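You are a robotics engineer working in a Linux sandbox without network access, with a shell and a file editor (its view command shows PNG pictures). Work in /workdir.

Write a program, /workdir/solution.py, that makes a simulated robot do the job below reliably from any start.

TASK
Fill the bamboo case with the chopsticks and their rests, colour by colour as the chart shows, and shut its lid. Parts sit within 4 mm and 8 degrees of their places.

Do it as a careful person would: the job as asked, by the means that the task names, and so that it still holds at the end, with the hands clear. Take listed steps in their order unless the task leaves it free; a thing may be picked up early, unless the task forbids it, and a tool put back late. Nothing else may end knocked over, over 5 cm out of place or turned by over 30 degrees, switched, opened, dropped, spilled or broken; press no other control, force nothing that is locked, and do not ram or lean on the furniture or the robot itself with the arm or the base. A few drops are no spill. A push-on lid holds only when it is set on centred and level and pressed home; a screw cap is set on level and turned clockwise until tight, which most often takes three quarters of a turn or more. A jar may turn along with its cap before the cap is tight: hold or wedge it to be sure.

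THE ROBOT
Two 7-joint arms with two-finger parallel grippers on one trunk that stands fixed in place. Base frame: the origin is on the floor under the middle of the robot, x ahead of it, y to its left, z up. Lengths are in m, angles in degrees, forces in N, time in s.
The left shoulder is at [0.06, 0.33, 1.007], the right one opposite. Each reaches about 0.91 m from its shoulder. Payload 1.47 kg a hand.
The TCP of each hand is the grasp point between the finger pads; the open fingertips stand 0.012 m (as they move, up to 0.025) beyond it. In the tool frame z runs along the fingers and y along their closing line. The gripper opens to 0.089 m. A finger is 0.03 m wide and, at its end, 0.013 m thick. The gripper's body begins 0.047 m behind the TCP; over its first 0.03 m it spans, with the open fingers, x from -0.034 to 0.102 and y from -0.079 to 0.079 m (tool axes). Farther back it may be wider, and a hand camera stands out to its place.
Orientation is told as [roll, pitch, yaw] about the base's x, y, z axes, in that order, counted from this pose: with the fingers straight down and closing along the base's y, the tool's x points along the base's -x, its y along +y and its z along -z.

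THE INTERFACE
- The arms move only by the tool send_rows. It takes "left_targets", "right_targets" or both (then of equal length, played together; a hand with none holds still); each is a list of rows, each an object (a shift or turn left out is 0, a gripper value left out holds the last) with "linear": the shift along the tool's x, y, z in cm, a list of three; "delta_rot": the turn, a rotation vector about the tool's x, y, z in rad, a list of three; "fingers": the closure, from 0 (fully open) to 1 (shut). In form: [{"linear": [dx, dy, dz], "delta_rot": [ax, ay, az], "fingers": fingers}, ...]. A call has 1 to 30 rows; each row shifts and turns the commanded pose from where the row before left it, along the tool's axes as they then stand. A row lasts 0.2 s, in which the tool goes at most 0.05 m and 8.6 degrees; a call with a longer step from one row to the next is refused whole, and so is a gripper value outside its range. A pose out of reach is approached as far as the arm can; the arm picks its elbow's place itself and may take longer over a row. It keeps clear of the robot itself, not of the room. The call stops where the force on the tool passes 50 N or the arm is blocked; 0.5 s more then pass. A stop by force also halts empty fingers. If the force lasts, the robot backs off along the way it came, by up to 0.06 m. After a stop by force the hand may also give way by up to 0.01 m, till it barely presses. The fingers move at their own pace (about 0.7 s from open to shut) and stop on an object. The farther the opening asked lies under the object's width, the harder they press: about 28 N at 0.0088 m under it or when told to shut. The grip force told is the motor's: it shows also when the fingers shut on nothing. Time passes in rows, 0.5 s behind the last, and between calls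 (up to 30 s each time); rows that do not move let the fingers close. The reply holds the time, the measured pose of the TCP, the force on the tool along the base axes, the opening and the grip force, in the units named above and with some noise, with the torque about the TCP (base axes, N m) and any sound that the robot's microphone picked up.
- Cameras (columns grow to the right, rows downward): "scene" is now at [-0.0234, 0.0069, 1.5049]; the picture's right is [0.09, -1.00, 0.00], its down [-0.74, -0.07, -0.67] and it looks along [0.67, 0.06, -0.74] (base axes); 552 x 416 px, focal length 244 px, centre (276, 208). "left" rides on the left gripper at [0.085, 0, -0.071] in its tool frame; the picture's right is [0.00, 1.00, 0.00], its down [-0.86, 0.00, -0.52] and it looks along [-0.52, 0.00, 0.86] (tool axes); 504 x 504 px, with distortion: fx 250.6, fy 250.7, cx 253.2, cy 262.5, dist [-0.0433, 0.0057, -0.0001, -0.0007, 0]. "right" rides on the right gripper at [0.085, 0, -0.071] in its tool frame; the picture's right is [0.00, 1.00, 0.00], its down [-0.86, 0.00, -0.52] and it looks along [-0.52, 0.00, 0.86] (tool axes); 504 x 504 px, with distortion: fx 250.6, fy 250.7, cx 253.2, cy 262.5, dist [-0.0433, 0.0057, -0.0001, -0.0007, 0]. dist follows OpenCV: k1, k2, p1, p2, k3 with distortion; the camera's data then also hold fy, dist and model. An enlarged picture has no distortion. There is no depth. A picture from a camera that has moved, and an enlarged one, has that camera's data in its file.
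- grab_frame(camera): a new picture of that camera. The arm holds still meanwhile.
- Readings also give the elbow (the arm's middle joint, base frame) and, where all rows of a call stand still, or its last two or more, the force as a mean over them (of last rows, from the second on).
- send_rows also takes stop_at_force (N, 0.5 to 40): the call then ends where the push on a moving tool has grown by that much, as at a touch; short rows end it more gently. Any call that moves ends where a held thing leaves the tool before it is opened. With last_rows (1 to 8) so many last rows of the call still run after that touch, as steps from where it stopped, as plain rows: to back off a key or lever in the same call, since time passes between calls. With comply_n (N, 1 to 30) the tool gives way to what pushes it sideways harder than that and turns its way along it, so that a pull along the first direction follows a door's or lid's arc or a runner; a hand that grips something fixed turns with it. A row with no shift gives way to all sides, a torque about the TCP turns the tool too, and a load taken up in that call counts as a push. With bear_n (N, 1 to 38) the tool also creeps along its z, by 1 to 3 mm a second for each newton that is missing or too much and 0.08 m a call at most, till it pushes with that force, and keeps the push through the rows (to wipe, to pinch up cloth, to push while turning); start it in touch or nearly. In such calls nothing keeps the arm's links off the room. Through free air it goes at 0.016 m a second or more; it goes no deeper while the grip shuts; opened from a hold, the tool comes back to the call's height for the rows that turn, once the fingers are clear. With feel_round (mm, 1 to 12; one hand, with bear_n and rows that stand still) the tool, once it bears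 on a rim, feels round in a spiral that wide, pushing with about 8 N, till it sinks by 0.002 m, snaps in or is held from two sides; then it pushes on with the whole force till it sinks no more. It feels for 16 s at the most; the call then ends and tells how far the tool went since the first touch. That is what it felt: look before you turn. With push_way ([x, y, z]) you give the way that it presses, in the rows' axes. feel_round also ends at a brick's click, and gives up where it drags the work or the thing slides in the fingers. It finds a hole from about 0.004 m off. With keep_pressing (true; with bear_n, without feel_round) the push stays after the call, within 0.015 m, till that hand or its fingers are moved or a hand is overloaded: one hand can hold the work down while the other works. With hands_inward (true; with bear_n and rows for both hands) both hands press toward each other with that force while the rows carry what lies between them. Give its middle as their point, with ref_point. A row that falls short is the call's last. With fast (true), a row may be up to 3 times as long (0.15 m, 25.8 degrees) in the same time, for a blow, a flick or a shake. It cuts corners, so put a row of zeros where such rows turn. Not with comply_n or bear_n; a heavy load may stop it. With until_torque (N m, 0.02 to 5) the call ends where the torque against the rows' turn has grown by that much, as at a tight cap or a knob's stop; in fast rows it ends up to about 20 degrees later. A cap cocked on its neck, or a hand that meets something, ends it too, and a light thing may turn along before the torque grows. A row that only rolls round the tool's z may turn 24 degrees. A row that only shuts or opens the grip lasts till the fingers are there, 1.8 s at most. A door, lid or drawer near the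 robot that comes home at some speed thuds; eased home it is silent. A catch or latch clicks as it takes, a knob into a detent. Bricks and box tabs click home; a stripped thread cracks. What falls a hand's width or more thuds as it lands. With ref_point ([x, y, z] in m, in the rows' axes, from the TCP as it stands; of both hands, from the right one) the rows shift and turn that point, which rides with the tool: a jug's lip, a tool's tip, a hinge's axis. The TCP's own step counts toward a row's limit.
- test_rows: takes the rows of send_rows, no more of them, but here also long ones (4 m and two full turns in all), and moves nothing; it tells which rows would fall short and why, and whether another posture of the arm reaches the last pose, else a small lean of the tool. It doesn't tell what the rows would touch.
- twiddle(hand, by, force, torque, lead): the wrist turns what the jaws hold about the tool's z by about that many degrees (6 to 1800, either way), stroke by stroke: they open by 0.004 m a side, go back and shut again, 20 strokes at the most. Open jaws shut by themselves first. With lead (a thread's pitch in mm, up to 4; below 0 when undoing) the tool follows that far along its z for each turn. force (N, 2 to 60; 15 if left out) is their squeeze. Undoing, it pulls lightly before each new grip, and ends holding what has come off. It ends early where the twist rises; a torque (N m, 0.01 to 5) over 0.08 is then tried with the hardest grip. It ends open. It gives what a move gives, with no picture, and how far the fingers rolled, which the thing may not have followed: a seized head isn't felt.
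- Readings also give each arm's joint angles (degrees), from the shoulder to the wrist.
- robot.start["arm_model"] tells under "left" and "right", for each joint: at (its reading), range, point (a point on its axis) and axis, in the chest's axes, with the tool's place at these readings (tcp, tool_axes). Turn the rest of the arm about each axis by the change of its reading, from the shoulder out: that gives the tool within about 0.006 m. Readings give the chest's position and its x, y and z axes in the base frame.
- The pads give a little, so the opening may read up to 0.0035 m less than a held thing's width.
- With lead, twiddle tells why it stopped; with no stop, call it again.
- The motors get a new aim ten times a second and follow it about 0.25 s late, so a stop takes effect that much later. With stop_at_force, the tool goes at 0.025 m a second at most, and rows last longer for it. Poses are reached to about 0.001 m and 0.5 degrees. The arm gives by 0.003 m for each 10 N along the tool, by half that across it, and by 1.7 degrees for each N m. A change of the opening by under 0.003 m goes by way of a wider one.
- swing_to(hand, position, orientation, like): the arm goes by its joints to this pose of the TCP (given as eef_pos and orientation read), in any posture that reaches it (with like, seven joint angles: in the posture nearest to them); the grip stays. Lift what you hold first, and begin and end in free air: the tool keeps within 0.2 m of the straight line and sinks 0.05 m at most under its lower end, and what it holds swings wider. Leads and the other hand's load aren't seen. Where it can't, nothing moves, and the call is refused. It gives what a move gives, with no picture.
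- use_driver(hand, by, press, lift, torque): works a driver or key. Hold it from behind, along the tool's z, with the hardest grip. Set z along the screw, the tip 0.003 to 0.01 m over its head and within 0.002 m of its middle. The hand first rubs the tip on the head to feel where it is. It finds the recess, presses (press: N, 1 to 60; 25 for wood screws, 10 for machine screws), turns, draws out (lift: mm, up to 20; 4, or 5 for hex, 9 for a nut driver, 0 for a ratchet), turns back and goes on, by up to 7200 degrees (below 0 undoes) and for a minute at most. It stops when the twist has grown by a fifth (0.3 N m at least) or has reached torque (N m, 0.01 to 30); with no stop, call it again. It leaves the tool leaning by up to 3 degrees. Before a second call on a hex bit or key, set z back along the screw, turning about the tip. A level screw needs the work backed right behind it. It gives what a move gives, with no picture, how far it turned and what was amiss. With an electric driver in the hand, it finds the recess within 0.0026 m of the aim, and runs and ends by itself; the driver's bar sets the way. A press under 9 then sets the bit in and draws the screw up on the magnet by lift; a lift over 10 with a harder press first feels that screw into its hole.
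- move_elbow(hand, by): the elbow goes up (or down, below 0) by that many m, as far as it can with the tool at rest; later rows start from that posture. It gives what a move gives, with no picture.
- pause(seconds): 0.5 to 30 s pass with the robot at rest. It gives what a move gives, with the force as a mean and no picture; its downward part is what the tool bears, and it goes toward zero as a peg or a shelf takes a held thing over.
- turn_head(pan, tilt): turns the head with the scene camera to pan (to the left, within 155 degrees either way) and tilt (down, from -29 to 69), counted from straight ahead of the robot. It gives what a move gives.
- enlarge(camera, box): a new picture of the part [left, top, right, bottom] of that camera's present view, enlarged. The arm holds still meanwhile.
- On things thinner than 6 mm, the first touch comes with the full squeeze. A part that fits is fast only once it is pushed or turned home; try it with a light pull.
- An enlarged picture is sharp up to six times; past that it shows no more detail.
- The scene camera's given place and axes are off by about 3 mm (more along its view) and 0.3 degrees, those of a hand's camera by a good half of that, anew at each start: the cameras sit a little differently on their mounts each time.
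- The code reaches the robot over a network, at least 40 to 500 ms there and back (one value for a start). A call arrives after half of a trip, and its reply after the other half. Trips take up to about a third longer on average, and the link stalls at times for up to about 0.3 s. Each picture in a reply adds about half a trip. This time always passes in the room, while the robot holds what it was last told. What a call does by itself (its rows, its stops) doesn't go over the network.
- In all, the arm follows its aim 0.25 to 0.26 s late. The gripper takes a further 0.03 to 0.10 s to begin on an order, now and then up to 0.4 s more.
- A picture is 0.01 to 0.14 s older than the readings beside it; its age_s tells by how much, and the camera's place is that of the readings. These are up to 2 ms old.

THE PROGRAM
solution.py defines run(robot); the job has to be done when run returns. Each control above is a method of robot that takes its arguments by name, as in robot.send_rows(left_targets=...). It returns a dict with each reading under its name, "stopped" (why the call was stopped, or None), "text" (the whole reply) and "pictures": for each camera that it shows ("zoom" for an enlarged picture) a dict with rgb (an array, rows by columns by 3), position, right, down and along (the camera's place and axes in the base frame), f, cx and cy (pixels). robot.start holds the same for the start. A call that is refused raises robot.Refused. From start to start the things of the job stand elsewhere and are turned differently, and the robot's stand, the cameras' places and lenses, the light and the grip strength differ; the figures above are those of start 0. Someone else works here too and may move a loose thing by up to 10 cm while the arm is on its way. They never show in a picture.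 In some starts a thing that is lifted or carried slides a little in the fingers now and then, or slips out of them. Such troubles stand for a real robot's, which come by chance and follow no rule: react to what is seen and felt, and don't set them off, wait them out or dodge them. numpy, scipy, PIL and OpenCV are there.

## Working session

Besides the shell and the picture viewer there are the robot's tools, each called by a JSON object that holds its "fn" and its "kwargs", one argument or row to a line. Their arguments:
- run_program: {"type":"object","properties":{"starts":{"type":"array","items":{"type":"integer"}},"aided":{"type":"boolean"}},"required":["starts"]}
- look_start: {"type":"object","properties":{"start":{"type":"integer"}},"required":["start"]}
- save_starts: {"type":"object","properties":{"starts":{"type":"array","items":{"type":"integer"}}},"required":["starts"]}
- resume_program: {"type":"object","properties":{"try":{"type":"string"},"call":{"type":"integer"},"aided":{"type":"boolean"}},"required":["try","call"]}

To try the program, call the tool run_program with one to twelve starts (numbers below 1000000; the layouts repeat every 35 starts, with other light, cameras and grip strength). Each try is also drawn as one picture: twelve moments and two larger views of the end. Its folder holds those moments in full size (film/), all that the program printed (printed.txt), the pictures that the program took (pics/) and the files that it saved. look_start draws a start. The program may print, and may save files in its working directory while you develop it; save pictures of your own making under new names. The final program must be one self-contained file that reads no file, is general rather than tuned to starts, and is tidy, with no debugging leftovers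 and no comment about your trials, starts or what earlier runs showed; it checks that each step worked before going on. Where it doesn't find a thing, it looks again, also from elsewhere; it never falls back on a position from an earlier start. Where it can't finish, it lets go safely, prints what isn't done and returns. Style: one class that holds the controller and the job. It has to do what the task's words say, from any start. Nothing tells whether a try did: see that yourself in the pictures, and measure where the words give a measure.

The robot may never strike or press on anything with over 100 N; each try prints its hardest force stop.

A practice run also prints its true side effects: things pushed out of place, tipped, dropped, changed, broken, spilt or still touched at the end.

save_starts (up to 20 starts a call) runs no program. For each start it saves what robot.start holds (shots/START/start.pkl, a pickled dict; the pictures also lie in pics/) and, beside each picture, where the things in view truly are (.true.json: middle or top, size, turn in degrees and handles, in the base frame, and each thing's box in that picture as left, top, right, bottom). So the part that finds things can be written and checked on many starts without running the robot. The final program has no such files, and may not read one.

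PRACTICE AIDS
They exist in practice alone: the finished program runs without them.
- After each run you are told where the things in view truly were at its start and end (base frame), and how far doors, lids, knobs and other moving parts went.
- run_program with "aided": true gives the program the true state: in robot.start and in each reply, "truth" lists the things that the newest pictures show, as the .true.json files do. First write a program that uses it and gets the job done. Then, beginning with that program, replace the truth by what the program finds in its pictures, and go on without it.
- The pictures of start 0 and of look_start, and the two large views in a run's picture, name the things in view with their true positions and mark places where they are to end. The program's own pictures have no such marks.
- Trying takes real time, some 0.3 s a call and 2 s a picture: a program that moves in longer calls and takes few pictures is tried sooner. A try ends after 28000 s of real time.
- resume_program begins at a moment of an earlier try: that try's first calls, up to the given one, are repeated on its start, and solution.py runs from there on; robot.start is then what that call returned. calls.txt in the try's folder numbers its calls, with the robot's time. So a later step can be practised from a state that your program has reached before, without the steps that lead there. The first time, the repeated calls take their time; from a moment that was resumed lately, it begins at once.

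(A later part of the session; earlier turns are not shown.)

View /workdir/m.png

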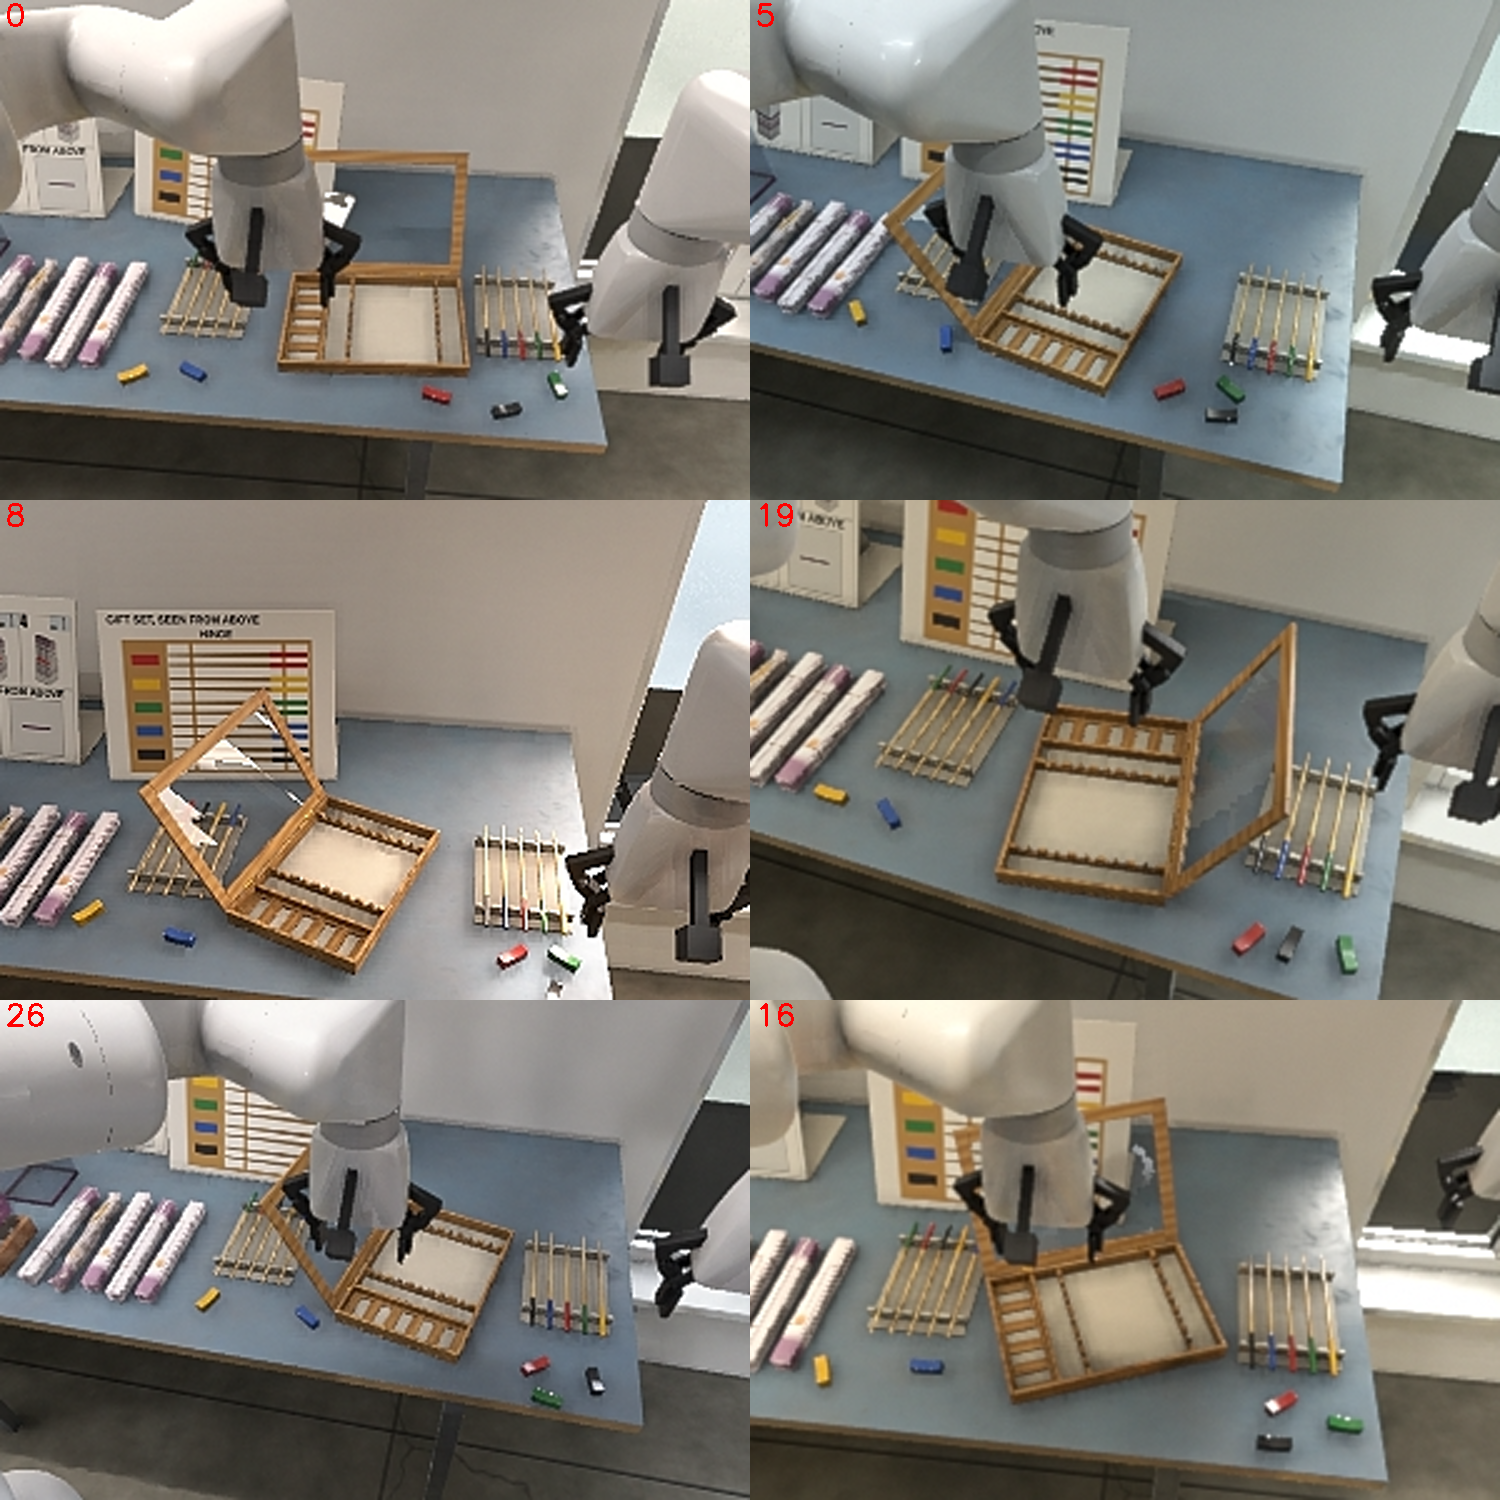

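```bash
cd /workdir; cat > lib0.py <<'E'
import numpy as np, cv2, pickle
from scipy.spatial.transform import Rotation as Rot
R0=np.diag([-1.,1.,-1.])
def ori2R(o): return Rot.from_euler('xyz',o,degrees=True).as_matrix()@R0
def R2ori(R): return Rot.from_matrix(R@R0.T).as_euler('xyz',degrees=True)
class B:
    def __init__(s,robot):
        s.r=robot; s.last=robot.start; s.n=0
    def pose(s,h): return np.array(s.last[h+'_eef_pos']),ori2R(s.last[h+'_orientation'])
    def rows(s,h,p,R,step=0.045,ang=8.0,fingers=None,n=None):
        p0,Ra=s.pose(h); rv=Rot.from_matrix(Ra.T@R).as_rotvec()
        n=n or int(max(1,np.ceil(np.linalg.norm(p-p0)/step),np.ceil(np.degrees(np.linalg.norm(rv))/ang)))
        out=[];Rc=Ra
        for i in range(n):
            r={'linear':list(map(float,100*Rc.T@(p-p0)/n)),'delta_rot':list(map(float,rv/n))}
            if fingers is not None: r['fingers']=fingers
            out.append(r); Rc=Rc@Rot.from_rotvec(rv/n).as_matrix()
        return out
    def go(s,h,p,o=(0,0,0),step=0.045,fingers=None,**kw):
        p=np.array(p,float);R=ori2R(o) if np.ndim(o)==1 else o
        rows=s.rows(h,p,R,step=step,fingers=fingers)
        for i in range(0,len(rows),30):
            s.last=s.r.send_rows(**{h+'_targets':rows[i:i+30]},**kw)
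        print('go',h,np.round(p,4),'->',s.last[h+'_eef_pos'],s.last[h+'_orientation'],s.last['stopped'],s.last[h+'_grip_width'],s.last[h+'_contact_force'],list(s.last.get('pictures',{})),s.last['clock'])
    def save(s,name,rep,cam):
        pic=rep['pictures'][cam]; pickle.dump(pic,open(name+'.pkl','wb')); cv2.imwrite(name+'.png',np.asarray(pic['rgb'])[:,:,::-1]); return pic
    def grab(s,cam,name):
        return s.save(name,s.r.grab_frame(camera=cam),cam)
    def zoom(s,cam,box,name):
        return s.save(name,s.r.enlarge(camera=cam,box=[int(b) for b in box]),'zoom')
def proj(pic,P):
    d=np.asarray(P,float)-pic['position']; z=d@np.array(pic['along'])
    x=d@np.array(pic['right'])/z; y=d@np.array(pic['down'])/z
    if 'dist' in pic:
        k1,k2,p1,p2,k3=pic['dist']; r2=x*x+y*y; g=1+k1*r2+k2*r2*r2+k3*r2**3
        x,y=x*g+2*p1*x*y+p2*(r2+2*x*x),y*g+p1*(r2+2*y*y)+2*p2*x*y
    return np.stack([pic['cx']+pic['f']*x,pic['cy']+pic.get('fy',pic['f'])*y],-1)
E
cat lib0.py > solution.py; cat >> solution.py <<'E'
def run(robot):
    b=B(robot)
    print(robot.start['truth'])
    b.go('left',[0.35,0.60,1.07]); b.go('right',[0.35,-0.40,1.07])
    print(b.last['text'])
    pic=b.grab('scene','s0')
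    def zb(c,r,name):
        u=proj(pic,c); b.zoom('scene',[u[0]-r,u[1]-r*.75,u[0]+r,u[1]+r*.75],name)
    zb([0.703,0.061,0.78],60,'case'); zb([0.75,-0.185,0.75],46,'rackR'); zb([0.75,0.355,0.75],46,'rackL'); zb([1.0,0.3,0.88],60,'chart')
    b.go('left',[0.60,0.061,0.95]); b.grab('left','l1')
    b.zoom('left',[126,130,378,382],'l1z')
    b.go('left',[0.66,0.17,0.86]); b.grab('left','l2')
    b.go('left',[0.66,0.0,0.86]); b.grab('left','l3')
    b.go('left',[0.60,0.2,0.95]);
    b.go('left',[0.72,0.355,0.86]); b.grab('left','l4')
    b.go('left',[0.56,0.39,0.82]); b.grab('left','l5')
    b.go('left',[0.56,0.39,0.82],fingers=1.0); b.grab('left','l6')
    b.go('left',[0.56,0.39,0.95])
E
```

```text
(no output)
```

{"fn": "run_program", "kwargs": {
  "starts": [0],
  "aided": true
}}

```text
start 0: the program ran to its end; ended at 20 s after 22 calls; force stops 0; side effects: none; picture: runs/004_start0/film.png
truly, at the start (base frame, m): bamboo case middle [0.703, 0.061, 0.753], turned -87.0 degrees; red chopstick rest middle [0.557, -0.047, 0.748], turned -106.0 degrees; red chopstick middle [0.75, 0.383, 0.758], turned 0.0 degrees; red chopstick middle [0.75, -0.185, 0.758], turned 180.0 degrees; yellow chopstick rest middle [0.555, 0.436, 0.748], turned -54.0 degrees; yellow chopstick middle [0.75, 0.327, 0.758], turned 0.0 degrees; yellow chopstick middle [0.75, -0.241, 0.758], turned 180.0 degrees; green chopstick rest middle [0.593, -0.237, 0.748], turned 13.0 degrees; green chopstick middle [0.75, 0.411, 0.758], turned 0.0 degrees; green chopstick middle [0.75, -0.213, 0.758], turned 180.0 degrees; blue chopstick rest middle [0.57, 0.343, 0.748], turned 65.0 degrees; blue chopstick middle [0.75, 0.299, 0.758], turned 0.0 degrees; blue chopstick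 middle [0.75, -0.157, 0.758], turned 180.0 degrees; black chopstick rest middle [0.538, -0.154, 0.748], turned 107.0 degrees; black chopstick middle [0.75, 0.355, 0.758], turned 0.0 degrees; black chopstick middle [0.75, -0.129, 0.758], turned 180.0 degrees
truly, at the end (base frame, m): bamboo case middle [0.703, 0.061, 0.753], turned -87.0 degrees; red chopstick rest middle [0.557, -0.047, 0.748], turned -106.0 degrees; red chopstick middle [0.75, 0.383, 0.758], turned 0.0 degrees; red chopstick middle [0.75, -0.185, 0.758], turned 180.0 degrees; yellow chopstick rest middle [0.555, 0.436, 0.748], turned -54.0 degrees; yellow chopstick middle [0.75, 0.327, 0.758], turned 0.0 degrees; yellow chopstick middle [0.75, -0.241, 0.758], turned 180.0 degrees; green chopstick rest middle [0.593, -0.237, 0.748], turned 13.0 degrees; green chopstick middle [0.75, 0.411, 0.758], turned 0.0 degrees; green chopstick middle [0.75, -0.213, 0.758], turned 180.0 degrees; blue chopstick rest middle [0.57, 0.343, 0.748], turned 65.0 degrees; blue chopstick middle [0.75, 0.299, 0.758], turned 0.0 degrees; blue chopstick middle [0.75, -0.157, 0.758], turned 180.0 degrees; black chopstick rest middle [0.538, -0.154, 0.748], turned 107.0 degrees; black chopstick middle [0.75, 0.355, 0.758], turned 0.0 degrees; black chopstick middle [0.75, -0.129, 0.758], turned 180.0 degrees
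1]}, {'name': 'blue chopstick', 'centre': [0.75, -0.157, 0.758], 'size': [0.225, 0.007, 0.007], 'yaw': 180.0, 'tilt': 0, 'foot_top_z': [0.754, 0.761]}, {'name': 'black chopstick rest', 'centre': [0.538, -0.154, 0.748], 'size': [0.044, 0.016, 0.017], 'yaw': 107.0, 'tilt': 0, 'foot_top_z': [0.74, 0.757]}, {'name': 'black chopstick', 'centre': [0.75, 0.355, 0.758], 'size': [0.225, 0.007, 0.007], 'yaw': 0.0, 'tilt': 0, 'foot_top_z': [0.754, 0.761]}, {'name': 'black chopstick', 'centre': [0.75, -0.129, 0.758], 'size': [0.225, 0.007, 0.007], 'yaw': 180.0, 'tilt': 0, 'foot_top_z': [0.754, 0.761]}]
go left [0.35 0.6  1.07] -> [0.3516, 0.5974, 1.0671] [-0.1, 0.0, 0.0] None 0.0887 [0.4, 0.2, 0.2] [] 3.0
go right [ 0.35 -0.4   1.07] -> [0.3495, -0.4007, 1.0708] [0.2, -0.2, 0.0] None 0.089 [-0.1, -0.7, -0.1] [] 4.6
clock: 4.6
left_eef_pos: [0.3517, 0.5976, 1.0676]
left_orientation: [0.0, 0.0, 0.0]
left_contact_force: [-0.4, -0.3, 0.3]
left_ft_torque: [-0.01, 0.02, -0.03]
left_grip_width: 0.0887
left_finger_force: 0.1
left_joint angles: [59.2, -66.2, -54.7, 111.6, -52.6, 110.0, -174.7]
left_elbow: [-0.0326, 0.5719, 1.1525]
right_eef_pos: [0.3495, -0.4007, 1.0708]
right_orientation: [0.2, -0.2, 0.0]
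right_contact_force: [-0.1, -0.7, -0.1]
right_ft_torque: [-0.01, 0.04, 0.0]
right_grip_width: 0.089
right_finger_force: 0.1
right_joint angles: [59.5, -59.2, -41.5, 128.3, -35.3, 100.5, -152.4]
right_elbow: [-0.0262, -0.5505, 1.1866]
right joints allow a turn about the tool's z of: [360.0, -70.0]
chest position: [0.0002, 0.0001, 1.007]
chest axes: [[1.0, -0.0001, 0.0], [0.0001, 1.0, -0.0001], [0.0, 0.0001, 1.0]]
head pan, tilt: [5.0, 47.9]
go left [0.6   0.061 0.95 ] -> [0.5964, 0.0633, 0.9496] [0.1, 0.2, 0.1] None 0.0887 [0.2, -0.2, 0.4] [] 8.7
go left [0.66 0.17 0.86] -> [0.6605, 0.17, 0.861] [0.0, 0.1, 0.0] None 0.0887 [-0.1, -0.2, 0.0] [] 10.5
go left [0.66 0.   0.86] -> [0.6608, 0.0119, 0.8616] [-0.1, -0.2, 0.2] None 0.0887 [1.0, 1.1, -0.3] [] 12.5
go left [0.6  0.2  0.95] -> [0.6032, 0.2017, 0.9504] [-0.2, -0.4, 0.0] None 0.0887 [-0.4, 0.1, 1.2] [] 14.2
go left [0.72  0.355 0.86 ] -> [0.717, 0.3531, 0.8573] [-0.2, 0.2, 0.0] None 0.0887 [0.2, -0.6, 0.8] [] 15.8
go left [0.56 0.39 0.82] -> [0.5615, 0.3903, 0.8195] [0.2, 0.1, 0.0] None 0.0887 [-0.5, 0.3, 0.7] [] 17.5
go left [0.56 0.39 0.82] -> [0.5603, 0.3905, 0.8209] [0.3, 0.0, 0.0] None 0.0 [-0.4, 0.0, 0.2] [] 18.9
go left [0.56 0.39 0.95] -> [0.5578, 0.3889, 0.9515] [-0.3, -0.3, 0.1] None 0.0 [-0.4, 0.0, 0.0] [] 20.2
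```

```bash
cd /workdir; ls runs/004_start0 runs/004_start0/*/; cat runs/004_start0/calls.txt; python3 -c "
import pickle
p=pickle.load(open('runs/004_start0/case.pkl','rb')); print({k:(v.shape if k=='rgb' else v) for k,v in p.items()})
p=pickle.load(open('runs/004_start0/l1z.pkl','rb')); print({k:(v.shape if k=='rgb' else v) for k,v in p.items()})
p=pickle.load(open('runs/004_start0/l1.pkl','rb')); print({k:(v.shape if k=='rgb' else v) for k,v in p.items()})"
```

```text
runs/004_start0:
calls.txt
case.pkl
case.png
chart.pkl
chart.png
film
film.png
l1.pkl
l1.png
l1z.pkl
l1z.png
l2.pkl
l2.png
l3.pkl
l3.png
l4.pkl
l4.png
l5.pkl
l5.png
l6.pkl
l6.png
pics
printed.txt
rackL.pkl
rackL.png
rackR.pkl
rackR.png
s0.pkl
s0.png
solution.py

runs/004_start0/film/:
00_0s.png
01_0s.png
02_5s.png
03_5s.png
04_5s.png
05_11s.png
06_11s.png
07_16s.png
08_16s.png
09_16s.png
10_20s.png
11_20s.png

runs/004_start0/pics/:
000_left.json
000_left.png
000_right.json
000_right.png
000_scene.json
000_scene.png
003_scene.json
003_scene.png
004_zoom.json
004_zoom.png
005_zoom.json
005_zoom.png
006_zoom.json
006_zoom.png
007_zoom.json
007_zoom.png
009_left.json
009_left.png
010_zoom.json
010_zoom.png
013_left.json
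013_left.png
015_left.json
015_left.png
019_left.json
019_left.png
021_left.json
021_left.png
023_left.json
023_left.png
1 3.0 s send_rows
2 4.6 s send_rows
3 4.7 s grab_frame
4 4.8 s enlarge
5 4.9 s enlarge
6 5.1 s enlarge
7 5.2 s enlarge
8 8.7 s send_rows
9 8.8 s grab_frame
10 8.9 s enlarge
11 10.5 s send_rows
12 10.6 s grab_frame
13 12.5 s send_rows
14 12.5 s grab_frame
15 14.2 s send_rows
16 15.8 s send_rows
17 15.9 s grab_frame
18 17.5 s send_rows
19 17.5 s grab_frame
20 18.9 s send_rows
21 19.0 s grab_frame
22 20.2 s send_rows
{'position': array([-0.0234,  0.0069,  1.5049]), 'right': array([ 0.0879, -0.9961,  0.    ]), 'down': array([-0.7393, -0.0652, -0.6702]), 'along': array([ 0.6676,  0.0589, -0.7422]), 'f': 1122.7, 'cx': 266.8, 'cy': 272.4, 'age_s': 0.031, 'rgb': (416, 552, 3)}
{'position': array([0.5111, 0.063 , 1.02  ]), 'right': array([5.e-04, 1.e+00, 3.e-04]), 'down': array([ 8.563e-01, -6.000e-04,  5.164e-01]), 'along': array([ 0.5164,  0.    , -0.8563]), 'f': 490.0, 'cx': 254.0, 'cy': 265.1, 'age_s': 0.031, 'rgb': (504, 504, 3)}
{'position': array([0.5112, 0.0629, 1.0196]), 'right': array([-0.    ,  1.    ,  0.0016]), 'down': array([ 8.574e-01, -8.000e-04,  5.147e-01]), 'along': array([ 0.5147,  0.0014, -0.8574]), 'f': 250.6, 'cx': 253.2, 'cy': 262.5, 'fy': 250.7, 'dist': array([-0.0433,  0.0057, -0.0001, -0.0007,  0.    ]), 'model': 'radial', 'age_s': 0.048, 'rgb': (504, 504, 3)}
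```

View /workdir/runs/004_start0/case.png

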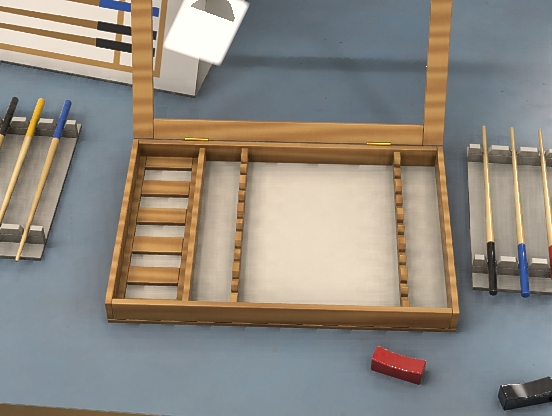

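View /workdir/runs/004_start0/chart.png

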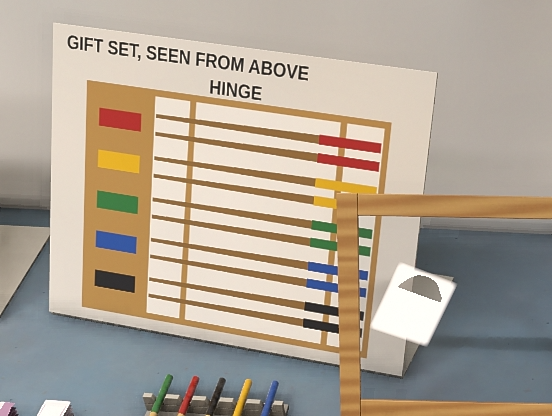

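View /workdir/runs/004_start0/l1z.png

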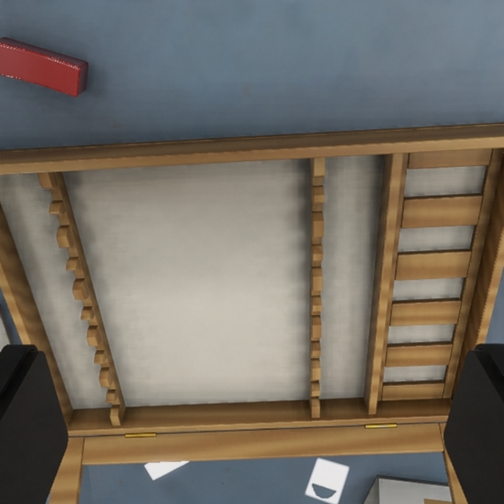

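```bash
cd /workdir; python3 -c "
import cv2,numpy as np
r='runs/004_start0/'
ims=[cv2.resize(cv2.imread(r+n+'.png'),(756,756),interpolation=cv2.INTER_CUBIC) for n in ['l2','l3','l4','l6']]
cv2.imwrite('m.png',np.vstack([np.hstack(ims[:2]),np.hstack(ims[2:])]))
ims=[cv2.resize(cv2.imread(r+n+'.png'),None,fx=1.4,fy=1.4,interpolation=cv2.INTER_CUBIC) for n in ['rackL','rackR']]
cv2.imwrite('m2.png',np.hstack(ims))"
```

```text
(no output)
```

View /workdir/m.png

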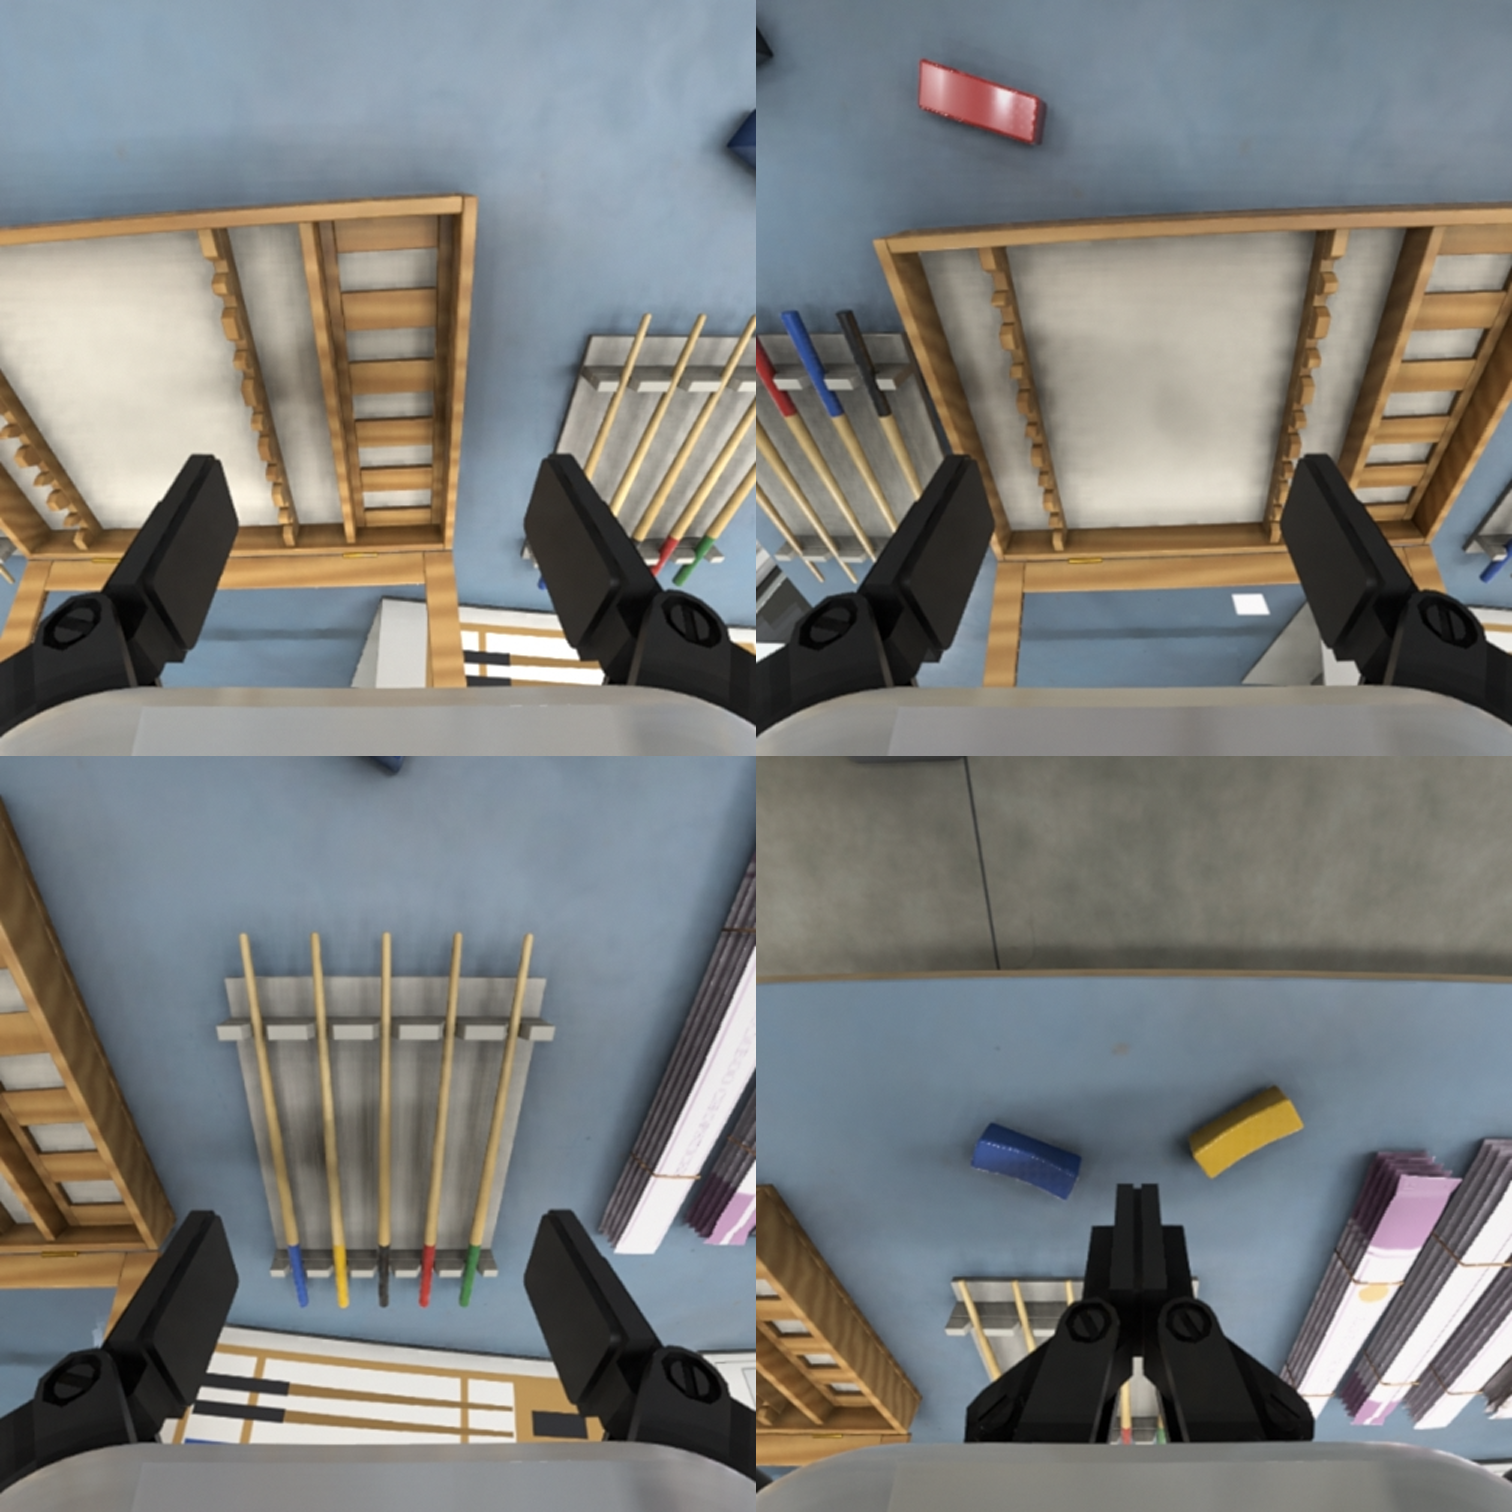

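View /workdir/m2.png

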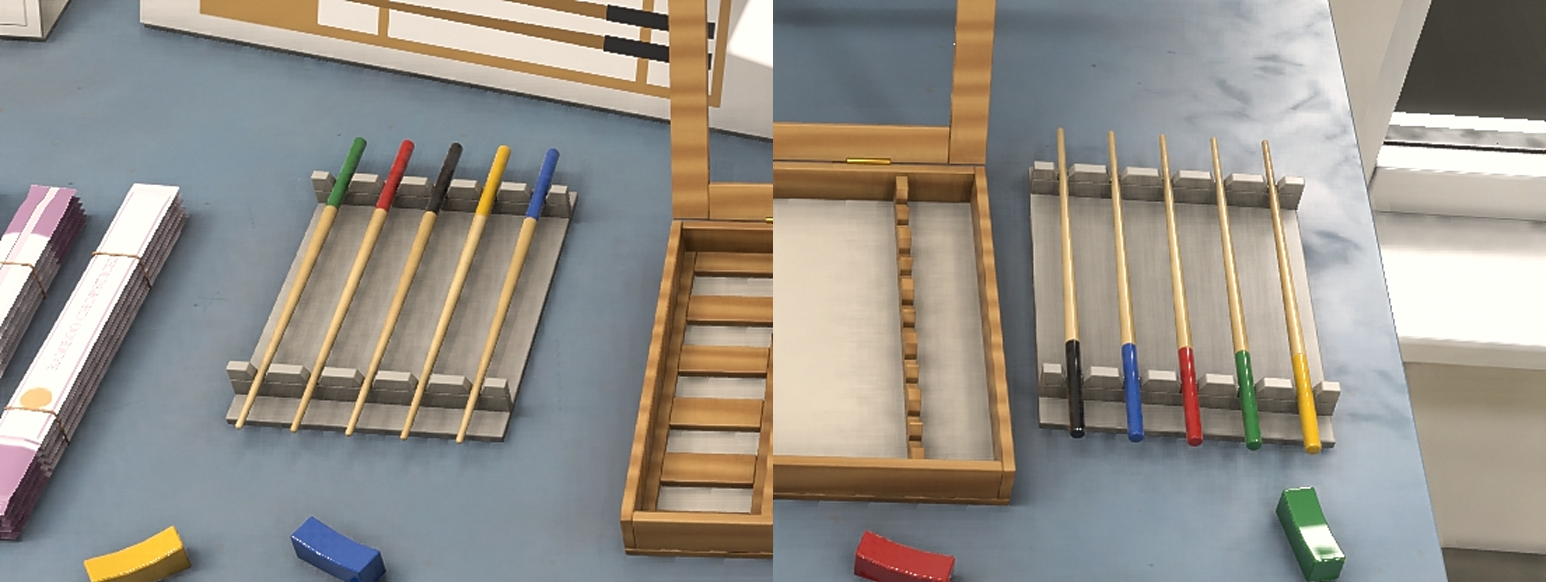

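```bash
cd /workdir; cat lib0.py > solution.py; cat >> solution.py <<'E'
def frame(z,y):
    z=np.array(z,float);z/=np.linalg.norm(z);y=np.array(y,float);y-=z*(y@z);y/=np.linalg.norm(y)
    return np.stack([np.cross(y,z),y,z],1)
def run(robot):
    b=B(robot)
    def wait(t=0.6): b.last=robot.pause(seconds=t)
    def shot(name,r=60,back=0.04):
        wait(); pic=b.r.grab_frame(camera='scene')['pictures']['scene'] if b.n==0 else b.pic
        b.pic=pic;b.n=1
        p,R=b.pose('left'); u=proj(pic,p-back*R[:,2])
        z=b.zoom('scene',[u[0]-r,u[1]-r*.7536,u[0]+r,u[1]+r*.7536],name)
        pickle.dump((p,R,b.last['left_grip_width'],b.last['left_joint angles']),open(name+'_pose.pkl','wb'))
    b.go('right',[0.35,-0.40,1.07])
    v=np.array([0.668,0,-0.742]); dn=np.array([-0.742,0,-0.668])
    cam=np.array([-0.023,0.007,1.505]); P=cam+0.55*v+[0,-0.05,0]
    b.go('left',[0.42,0.1,1.15])
    Ra=frame([0,-1,0],dn)
    b.go('left',P,Ra)
    for f in (0.0,0.7,0.9,1.0):
        b.go('left',P,Ra,fingers=f); shot('gA%d'%(f*100),46,0.05)
    shot('gAw',110,0.15)
    Rb=frame([0,-1,0],-v)
    b.go('left',P,Rb); shot('gB',46,0.05); shot('gBw',110,0.15)
    b.go('left',[0.45,0.2,1.1],fingers=0.0)
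    # case close ups
    def hz(name,box=(126,100,378,352)):
        wait(); b.zoom('left',box,name)
    b.go('left',[0.64,0.17,0.90]); hz('c1')
    b.go('left',[0.66,0.06,0.90]); hz('c2')
    b.go('left',[0.60,0.25,1.0]);
    b.go('left',[0.66,0.2,0.86],[0,0,-90]); hz('c3')
    b.go('left',[0.66,0.2,0.86],[-30,0,0]); hz('c4')
    b.go('left',[0.55,0.2,1.0]);
    b.go('right',[0.6,-0.2,1.0]);
    b.go('right',[0.68,-0.12,0.87],[0,0,90]); wait(); b.zoom('right',(126,100,378,352),'c5'); b.grab('right','c5w')
    Rc=Rot.from_euler('x',35,degrees=True).as_matrix()@ori2R([0,0,90])
    b.go('right',[0.68,-0.12,0.85],Rc); wait(); b.zoom('right',(170,130,336,296),'c6'); b.grab('right','c6w')
    b.go('right',[0.68,-0.28,0.93],Rc); wait(); b.grab('right','c7w')
    b.go('right',[0.5,-0.3,1.05])
E
```

```text
(no output)
```

{"fn": "run_program", "kwargs": {
  "starts": [0]
}}

```text
start 0: the program ran to its end; ended at 57 s after 51 calls; force stops 0; side effects: none; picture: runs/005_start0/film.png
truly, at the start (base frame, m): bamboo case middle [0.703, 0.061, 0.753], turned -87.0 degrees; red chopstick rest middle [0.557, -0.047, 0.748], turned -106.0 degrees; red chopstick middle [0.75, 0.383, 0.758], turned 0.0 degrees; red chopstick middle [0.75, -0.185, 0.758], turned 180.0 degrees; yellow chopstick rest middle [0.555, 0.436, 0.748], turned -54.0 degrees; yellow chopstick middle [0.75, 0.327, 0.758], turned 0.0 degrees; yellow chopstick middle [0.75, -0.241, 0.758], turned 180.0 degrees; green chopstick rest middle [0.593, -0.237, 0.748], turned 13.0 degrees; green chopstick middle [0.75, 0.411, 0.758], turned 0.0 degrees; green chopstick middle [0.75, -0.213, 0.758], turned 180.0 degrees; blue chopstick rest middle [0.57, 0.343, 0.748], turned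 65.0 degrees; blue chopstick middle [0.75, 0.299, 0.758], turned 0.0 degrees; blue chopstick middle [0.75, -0.157, 0.758], turned 180.0 degrees; black chopstick rest middle [0.538, -0.154, 0.748], turned 107.0 degrees; black chopstick middle [0.75, 0.355, 0.758], turned 0.0 degrees; black chopstick middle [0.75, -0.129, 0.758], turned 180.0 degrees
truly, at the end (base frame, m): bamboo case middle [0.703, 0.061, 0.753], turned -87.0 degrees; red chopstick rest middle [0.557, -0.047, 0.748], turned -106.0 degrees; red chopstick middle [0.75, 0.383, 0.758], turned 0.0 degrees; red chopstick middle [0.75, -0.185, 0.758], turned 180.0 degrees; yellow chopstick rest middle [0.555, 0.436, 0.748], turned -54.0 degrees; yellow chopstick middle [0.75, 0.327, 0.758], turned 0.0 degrees; yellow chopstick middle [0.75, -0.241, 0.758], turned 180.0 degrees; green chopstick rest middle [0.593, -0.237, 0.748], turned 13.0 degrees; green chopstick middle [0.75, 0.411, 0.758], turned 0.0 degrees; green chopstick middle [0.75, -0.213, 0.758], turned 180.0 degrees; blue chopstick rest middle [0.57, 0.343, 0.748], turned 65.0 degrees; blue chopstick middle [0.75, 0.299, 0.758], turned 0.0 degrees; blue chopstick middle [0.75, -0.157, 0.758], turned 180.0 degrees; black chopstick rest middle [0.538, -0.154, 0.748], turned 107.0 degrees; black chopstick middle [0.75, 0.355, 0.758], turned 0.0 degrees; black chopstick middle [0.75, -0.129, 0.758], turned 180.0 degrees
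go right [ 0.35 -0.4   1.07] -> [0.3502, -0.3993, 1.072] [0.1, -0.1, -0.1] None 0.089 [0.6, 0.0, -0.3] [] 1.8
go left [0.42 0.1  1.15] -> [0.4199, 0.1001, 1.1495] [0.0, -0.1, 0.0] None 0.0887 [0.2, 0.6, -0.9] [] 3.0
go left [ 0.3444 -0.043   1.0969] -> [0.3438, -0.0437, 1.0956] [-90.4, 48.1, -0.2] None 0.0887 [0.1, 0.2, 0.2] [] 6.4
go left [ 0.3444 -0.043   1.0969] -> [0.3448, -0.0421, 1.098] [-89.7, 48.1, 0.3] None 0.0887 [0.0, 0.4, 0.8] [] 7.2
go left [ 0.3444 -0.043   1.0969] -> [0.3453, -0.0433, 1.0971] [-89.7, 48.1, 0.4] None 0.0267 [0.0, -0.2, -0.7] [] 9.9
go left [ 0.3444 -0.043   1.0969] -> [0.3444, -0.0433, 1.0971] [-90.4, 48.0, -0.7] None 0.0094 [-0.6, -0.9, -1.2] [] 12.5
go left [ 0.3444 -0.043   1.0969] -> [0.344, -0.0423, 1.0972] [-89.6, 47.6, 0.4] None 0.0 [-0.6, 0.3, 0.7] [] 14.6
go left [ 0.3444 -0.043   1.0969] -> [0.3447, -0.044, 1.0968] [90.0, 41.7, -179.9] None 0.0 [-0.7, -0.5, 0.3] [] 20.2
go left [0.45 0.2  1.1 ] -> [0.4505, 0.1981, 1.0993] [-0.2, 0.0, -0.2] None 0.0887 [1.2, -0.5, -0.3] [] 27.2
go left [0.64 0.17 0.9 ] -> [0.6393, 0.1734, 0.9019] [0.0, 0.1, 0.0] None 0.0887 [0.1, -0.5, 0.8] [] 29.2
go left [0.66 0.06 0.9 ] -> [0.6589, 0.0606, 0.9011] [-0.1, 0.0, 0.2] None 0.0887 [-1.1, 0.3, -0.3] [] 32.4
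go left [0.6  0.25 1.  ] -> [0.6017, 0.2482, 0.9976] [0.2, -0.2, 0.1] None 0.0887 [-1.0, -0.2, -0.5] [] 36.2
go left [0.66 0.2  0.86] -> [0.6309, 0.2258, 0.9296] [0.1, -0.1, -44.7] None 0.0887 [0.4, 0.1, -1.5] [] 38.3
go left [0.66 0.2  0.86] -> [0.6592, 0.2019, 0.8598] [-30.2, 0.3, 0.1] None 0.0887 [-0.1, -0.1, 0.7] [] 42.5
go left [0.55 0.2  1.  ] -> [0.5515, 0.2001, 0.9996] [-0.1, -0.2, 0.1] None 0.0887 [0.5, 0.0, -0.5] [] 45.3
go right [ 0.6 -0.2  1. ] -> [0.5995, -0.1985, 0.9967] [-0.1, 0.2, -0.1] None 0.089 [-0.3, -0.2, -0.1] [] 47.5
go right [ 0.68 -0.12  0.87] -> [0.6406, -0.1589, 0.9313] [-0.3, 0.1, 47.5] None 0.089 [-0.5, 0.5, -0.3] [] 49.6
go right [ 0.68 -0.12  0.85] -> [0.6406, -0.1584, 0.9305] [0.1, -0.3, 47.6] None 0.089 [0.4, -0.1, 0.4] [] 51.8
go right [ 0.68 -0.28  0.93] -> [0.6408, -0.1589, 0.9304] [0.0, -0.2, 47.5] None 0.089 [-0.7, 0.5, 0.4] [] 54.1
go right [ 0.5  -0.3   1.05] -> [0.4997, -0.302, 1.0483] [-0.1, -0.4, 0.2] None 0.089 [-0.3, 0.4, 0.4] [] 57.2
```

```bash
cd /workdir; python3 -c "
import cv2,numpy as np
r='runs/005_start0/'
ims=[cv2.imread(r+n+'.png') for n in ['gA0','gA70','gA90','gAw','gB','gBw']]
cv2.imwrite('m.png',np.vstack([np.hstack(ims[:3]),np.hstack(ims[3:])]))
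ims=[cv2.imread(r+n+'.png') for n in ['c1','c2','c3','c4','c5','c7w']]
cv2.imwrite('m2.png',np.vstack([np.hstack(ims[:3]),np.hstack(ims[3:])]))"
```

```text
(no output)
```

View /workdir/m.png

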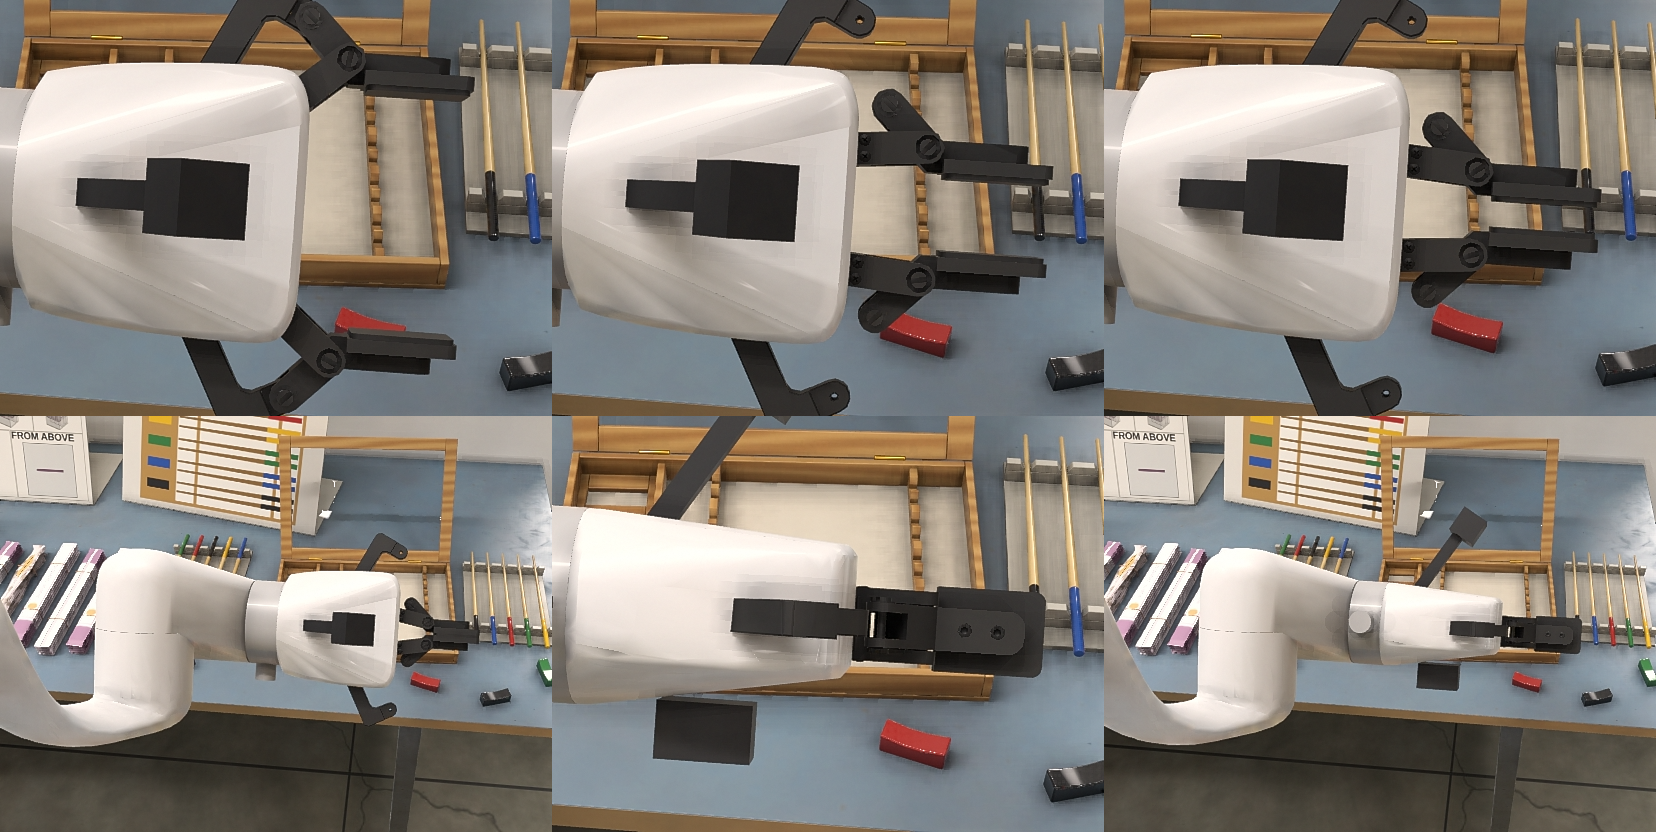

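View /workdir/m2.png

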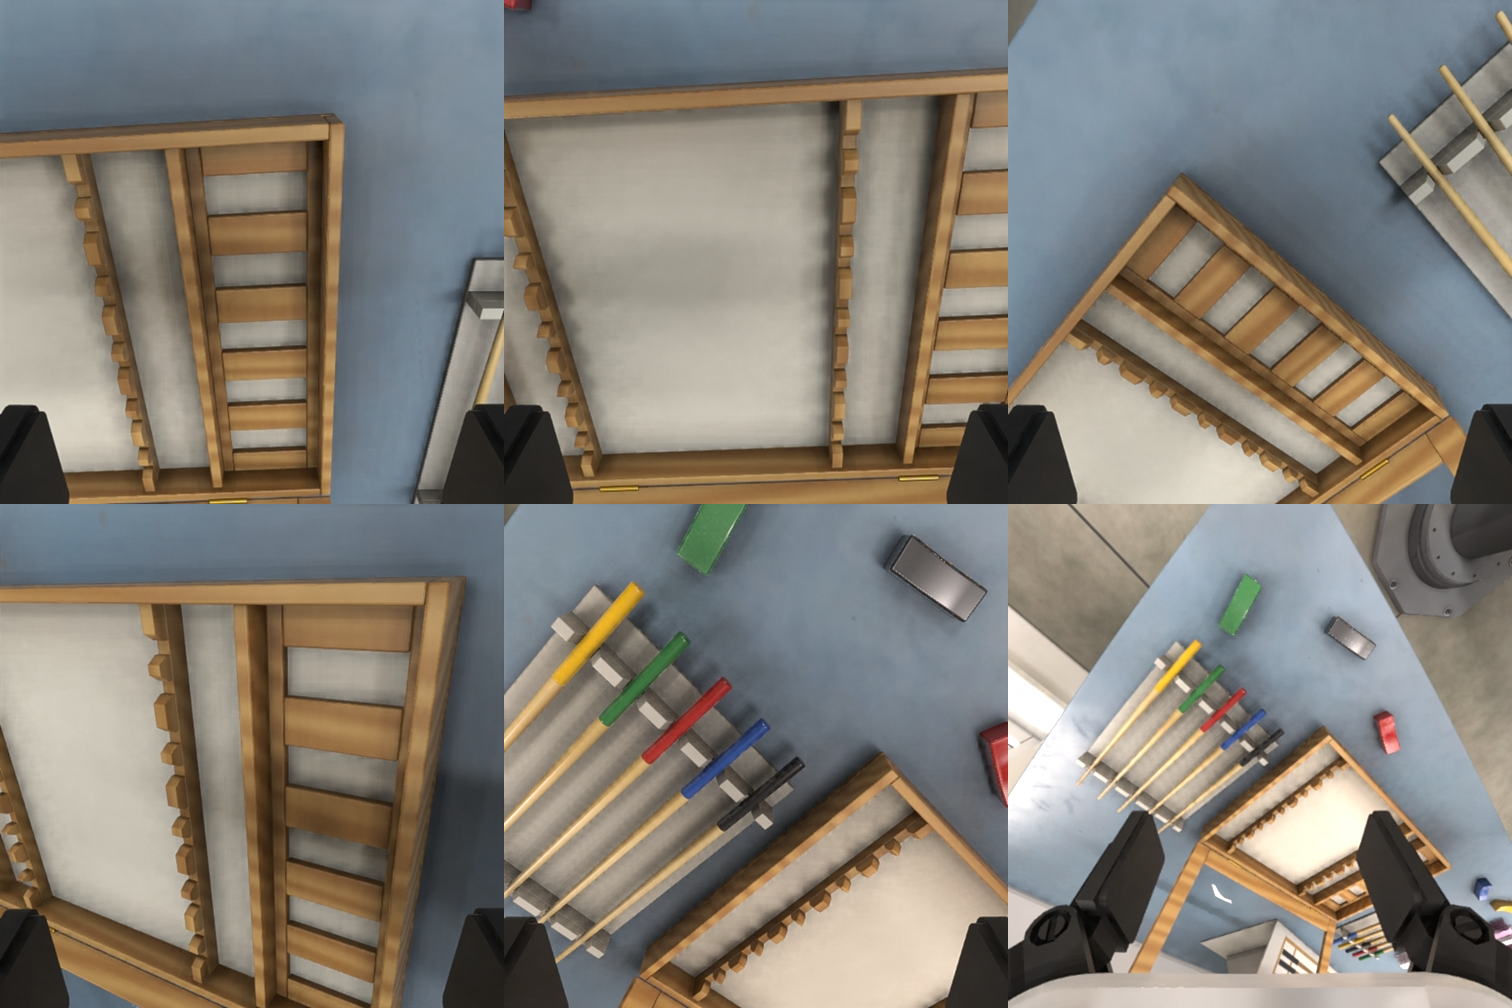

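```bash
cd /workdir; cat > rect.py <<'E'
import pickle,cv2,numpy as np
from lib0 import proj
def rect(pic,c,yaw,z,ur,vr,res=0.0002):
    u=np.arange(ur[0],ur[1],res); v=np.arange(vr[1],vr[0],-res)
    U,V=np.meshgrid(u,v); a=np.radians(yaw)
    P=np.stack([c[0]+U*np.cos(a)-V*np.sin(a),c[1]+U*np.sin(a)+V*np.cos(a),np.full_like(U,z)],-1)
    m=(proj(pic,P)-0.5).astype(np.float32)
    im=cv2.remap(np.asarray(pic['rgb']),m[...,0],m[...,1],cv2.INTER_CUBIC)[:,:,::-1].copy()
    for x in np.arange(np.ceil(ur[0]*100),ur[1]*100):
        X=int(round((x/100-ur[0])/res)); cv2.line(im,(X,0),(X,12),(0,0,255),1); cv2.putText(im,'%d'%(x*10),(X-12,24),0,0.4,(0,0,255),1)
    for y in np.arange(np.ceil(vr[0]*100),vr[1]*100):
        Y=int(round((vr[1]-y/100)/res)); cv2.line(im,(0,Y),(12,Y),(0,0,255),1); cv2.putText(im,'%d'%(y*10),(14,Y+4),0,0.4,(0,0,255),1)
    return im
if __name__=='__main__':
    L=lambda n:pickle.load(open(n+'.pkl','rb'))
    ims=[rect(L('runs/005_start0/'+n),[0.703,0.061],-87,z,(-0.165,-0.04),(-0.12,0.12),0.00025) for n,z in [('c1',0.767),('c3',0.767),('c4',0.767)]]
    cv2.imwrite('m.png',np.hstack(ims))
E
python3 rect.py
```

```text
(no output)
```

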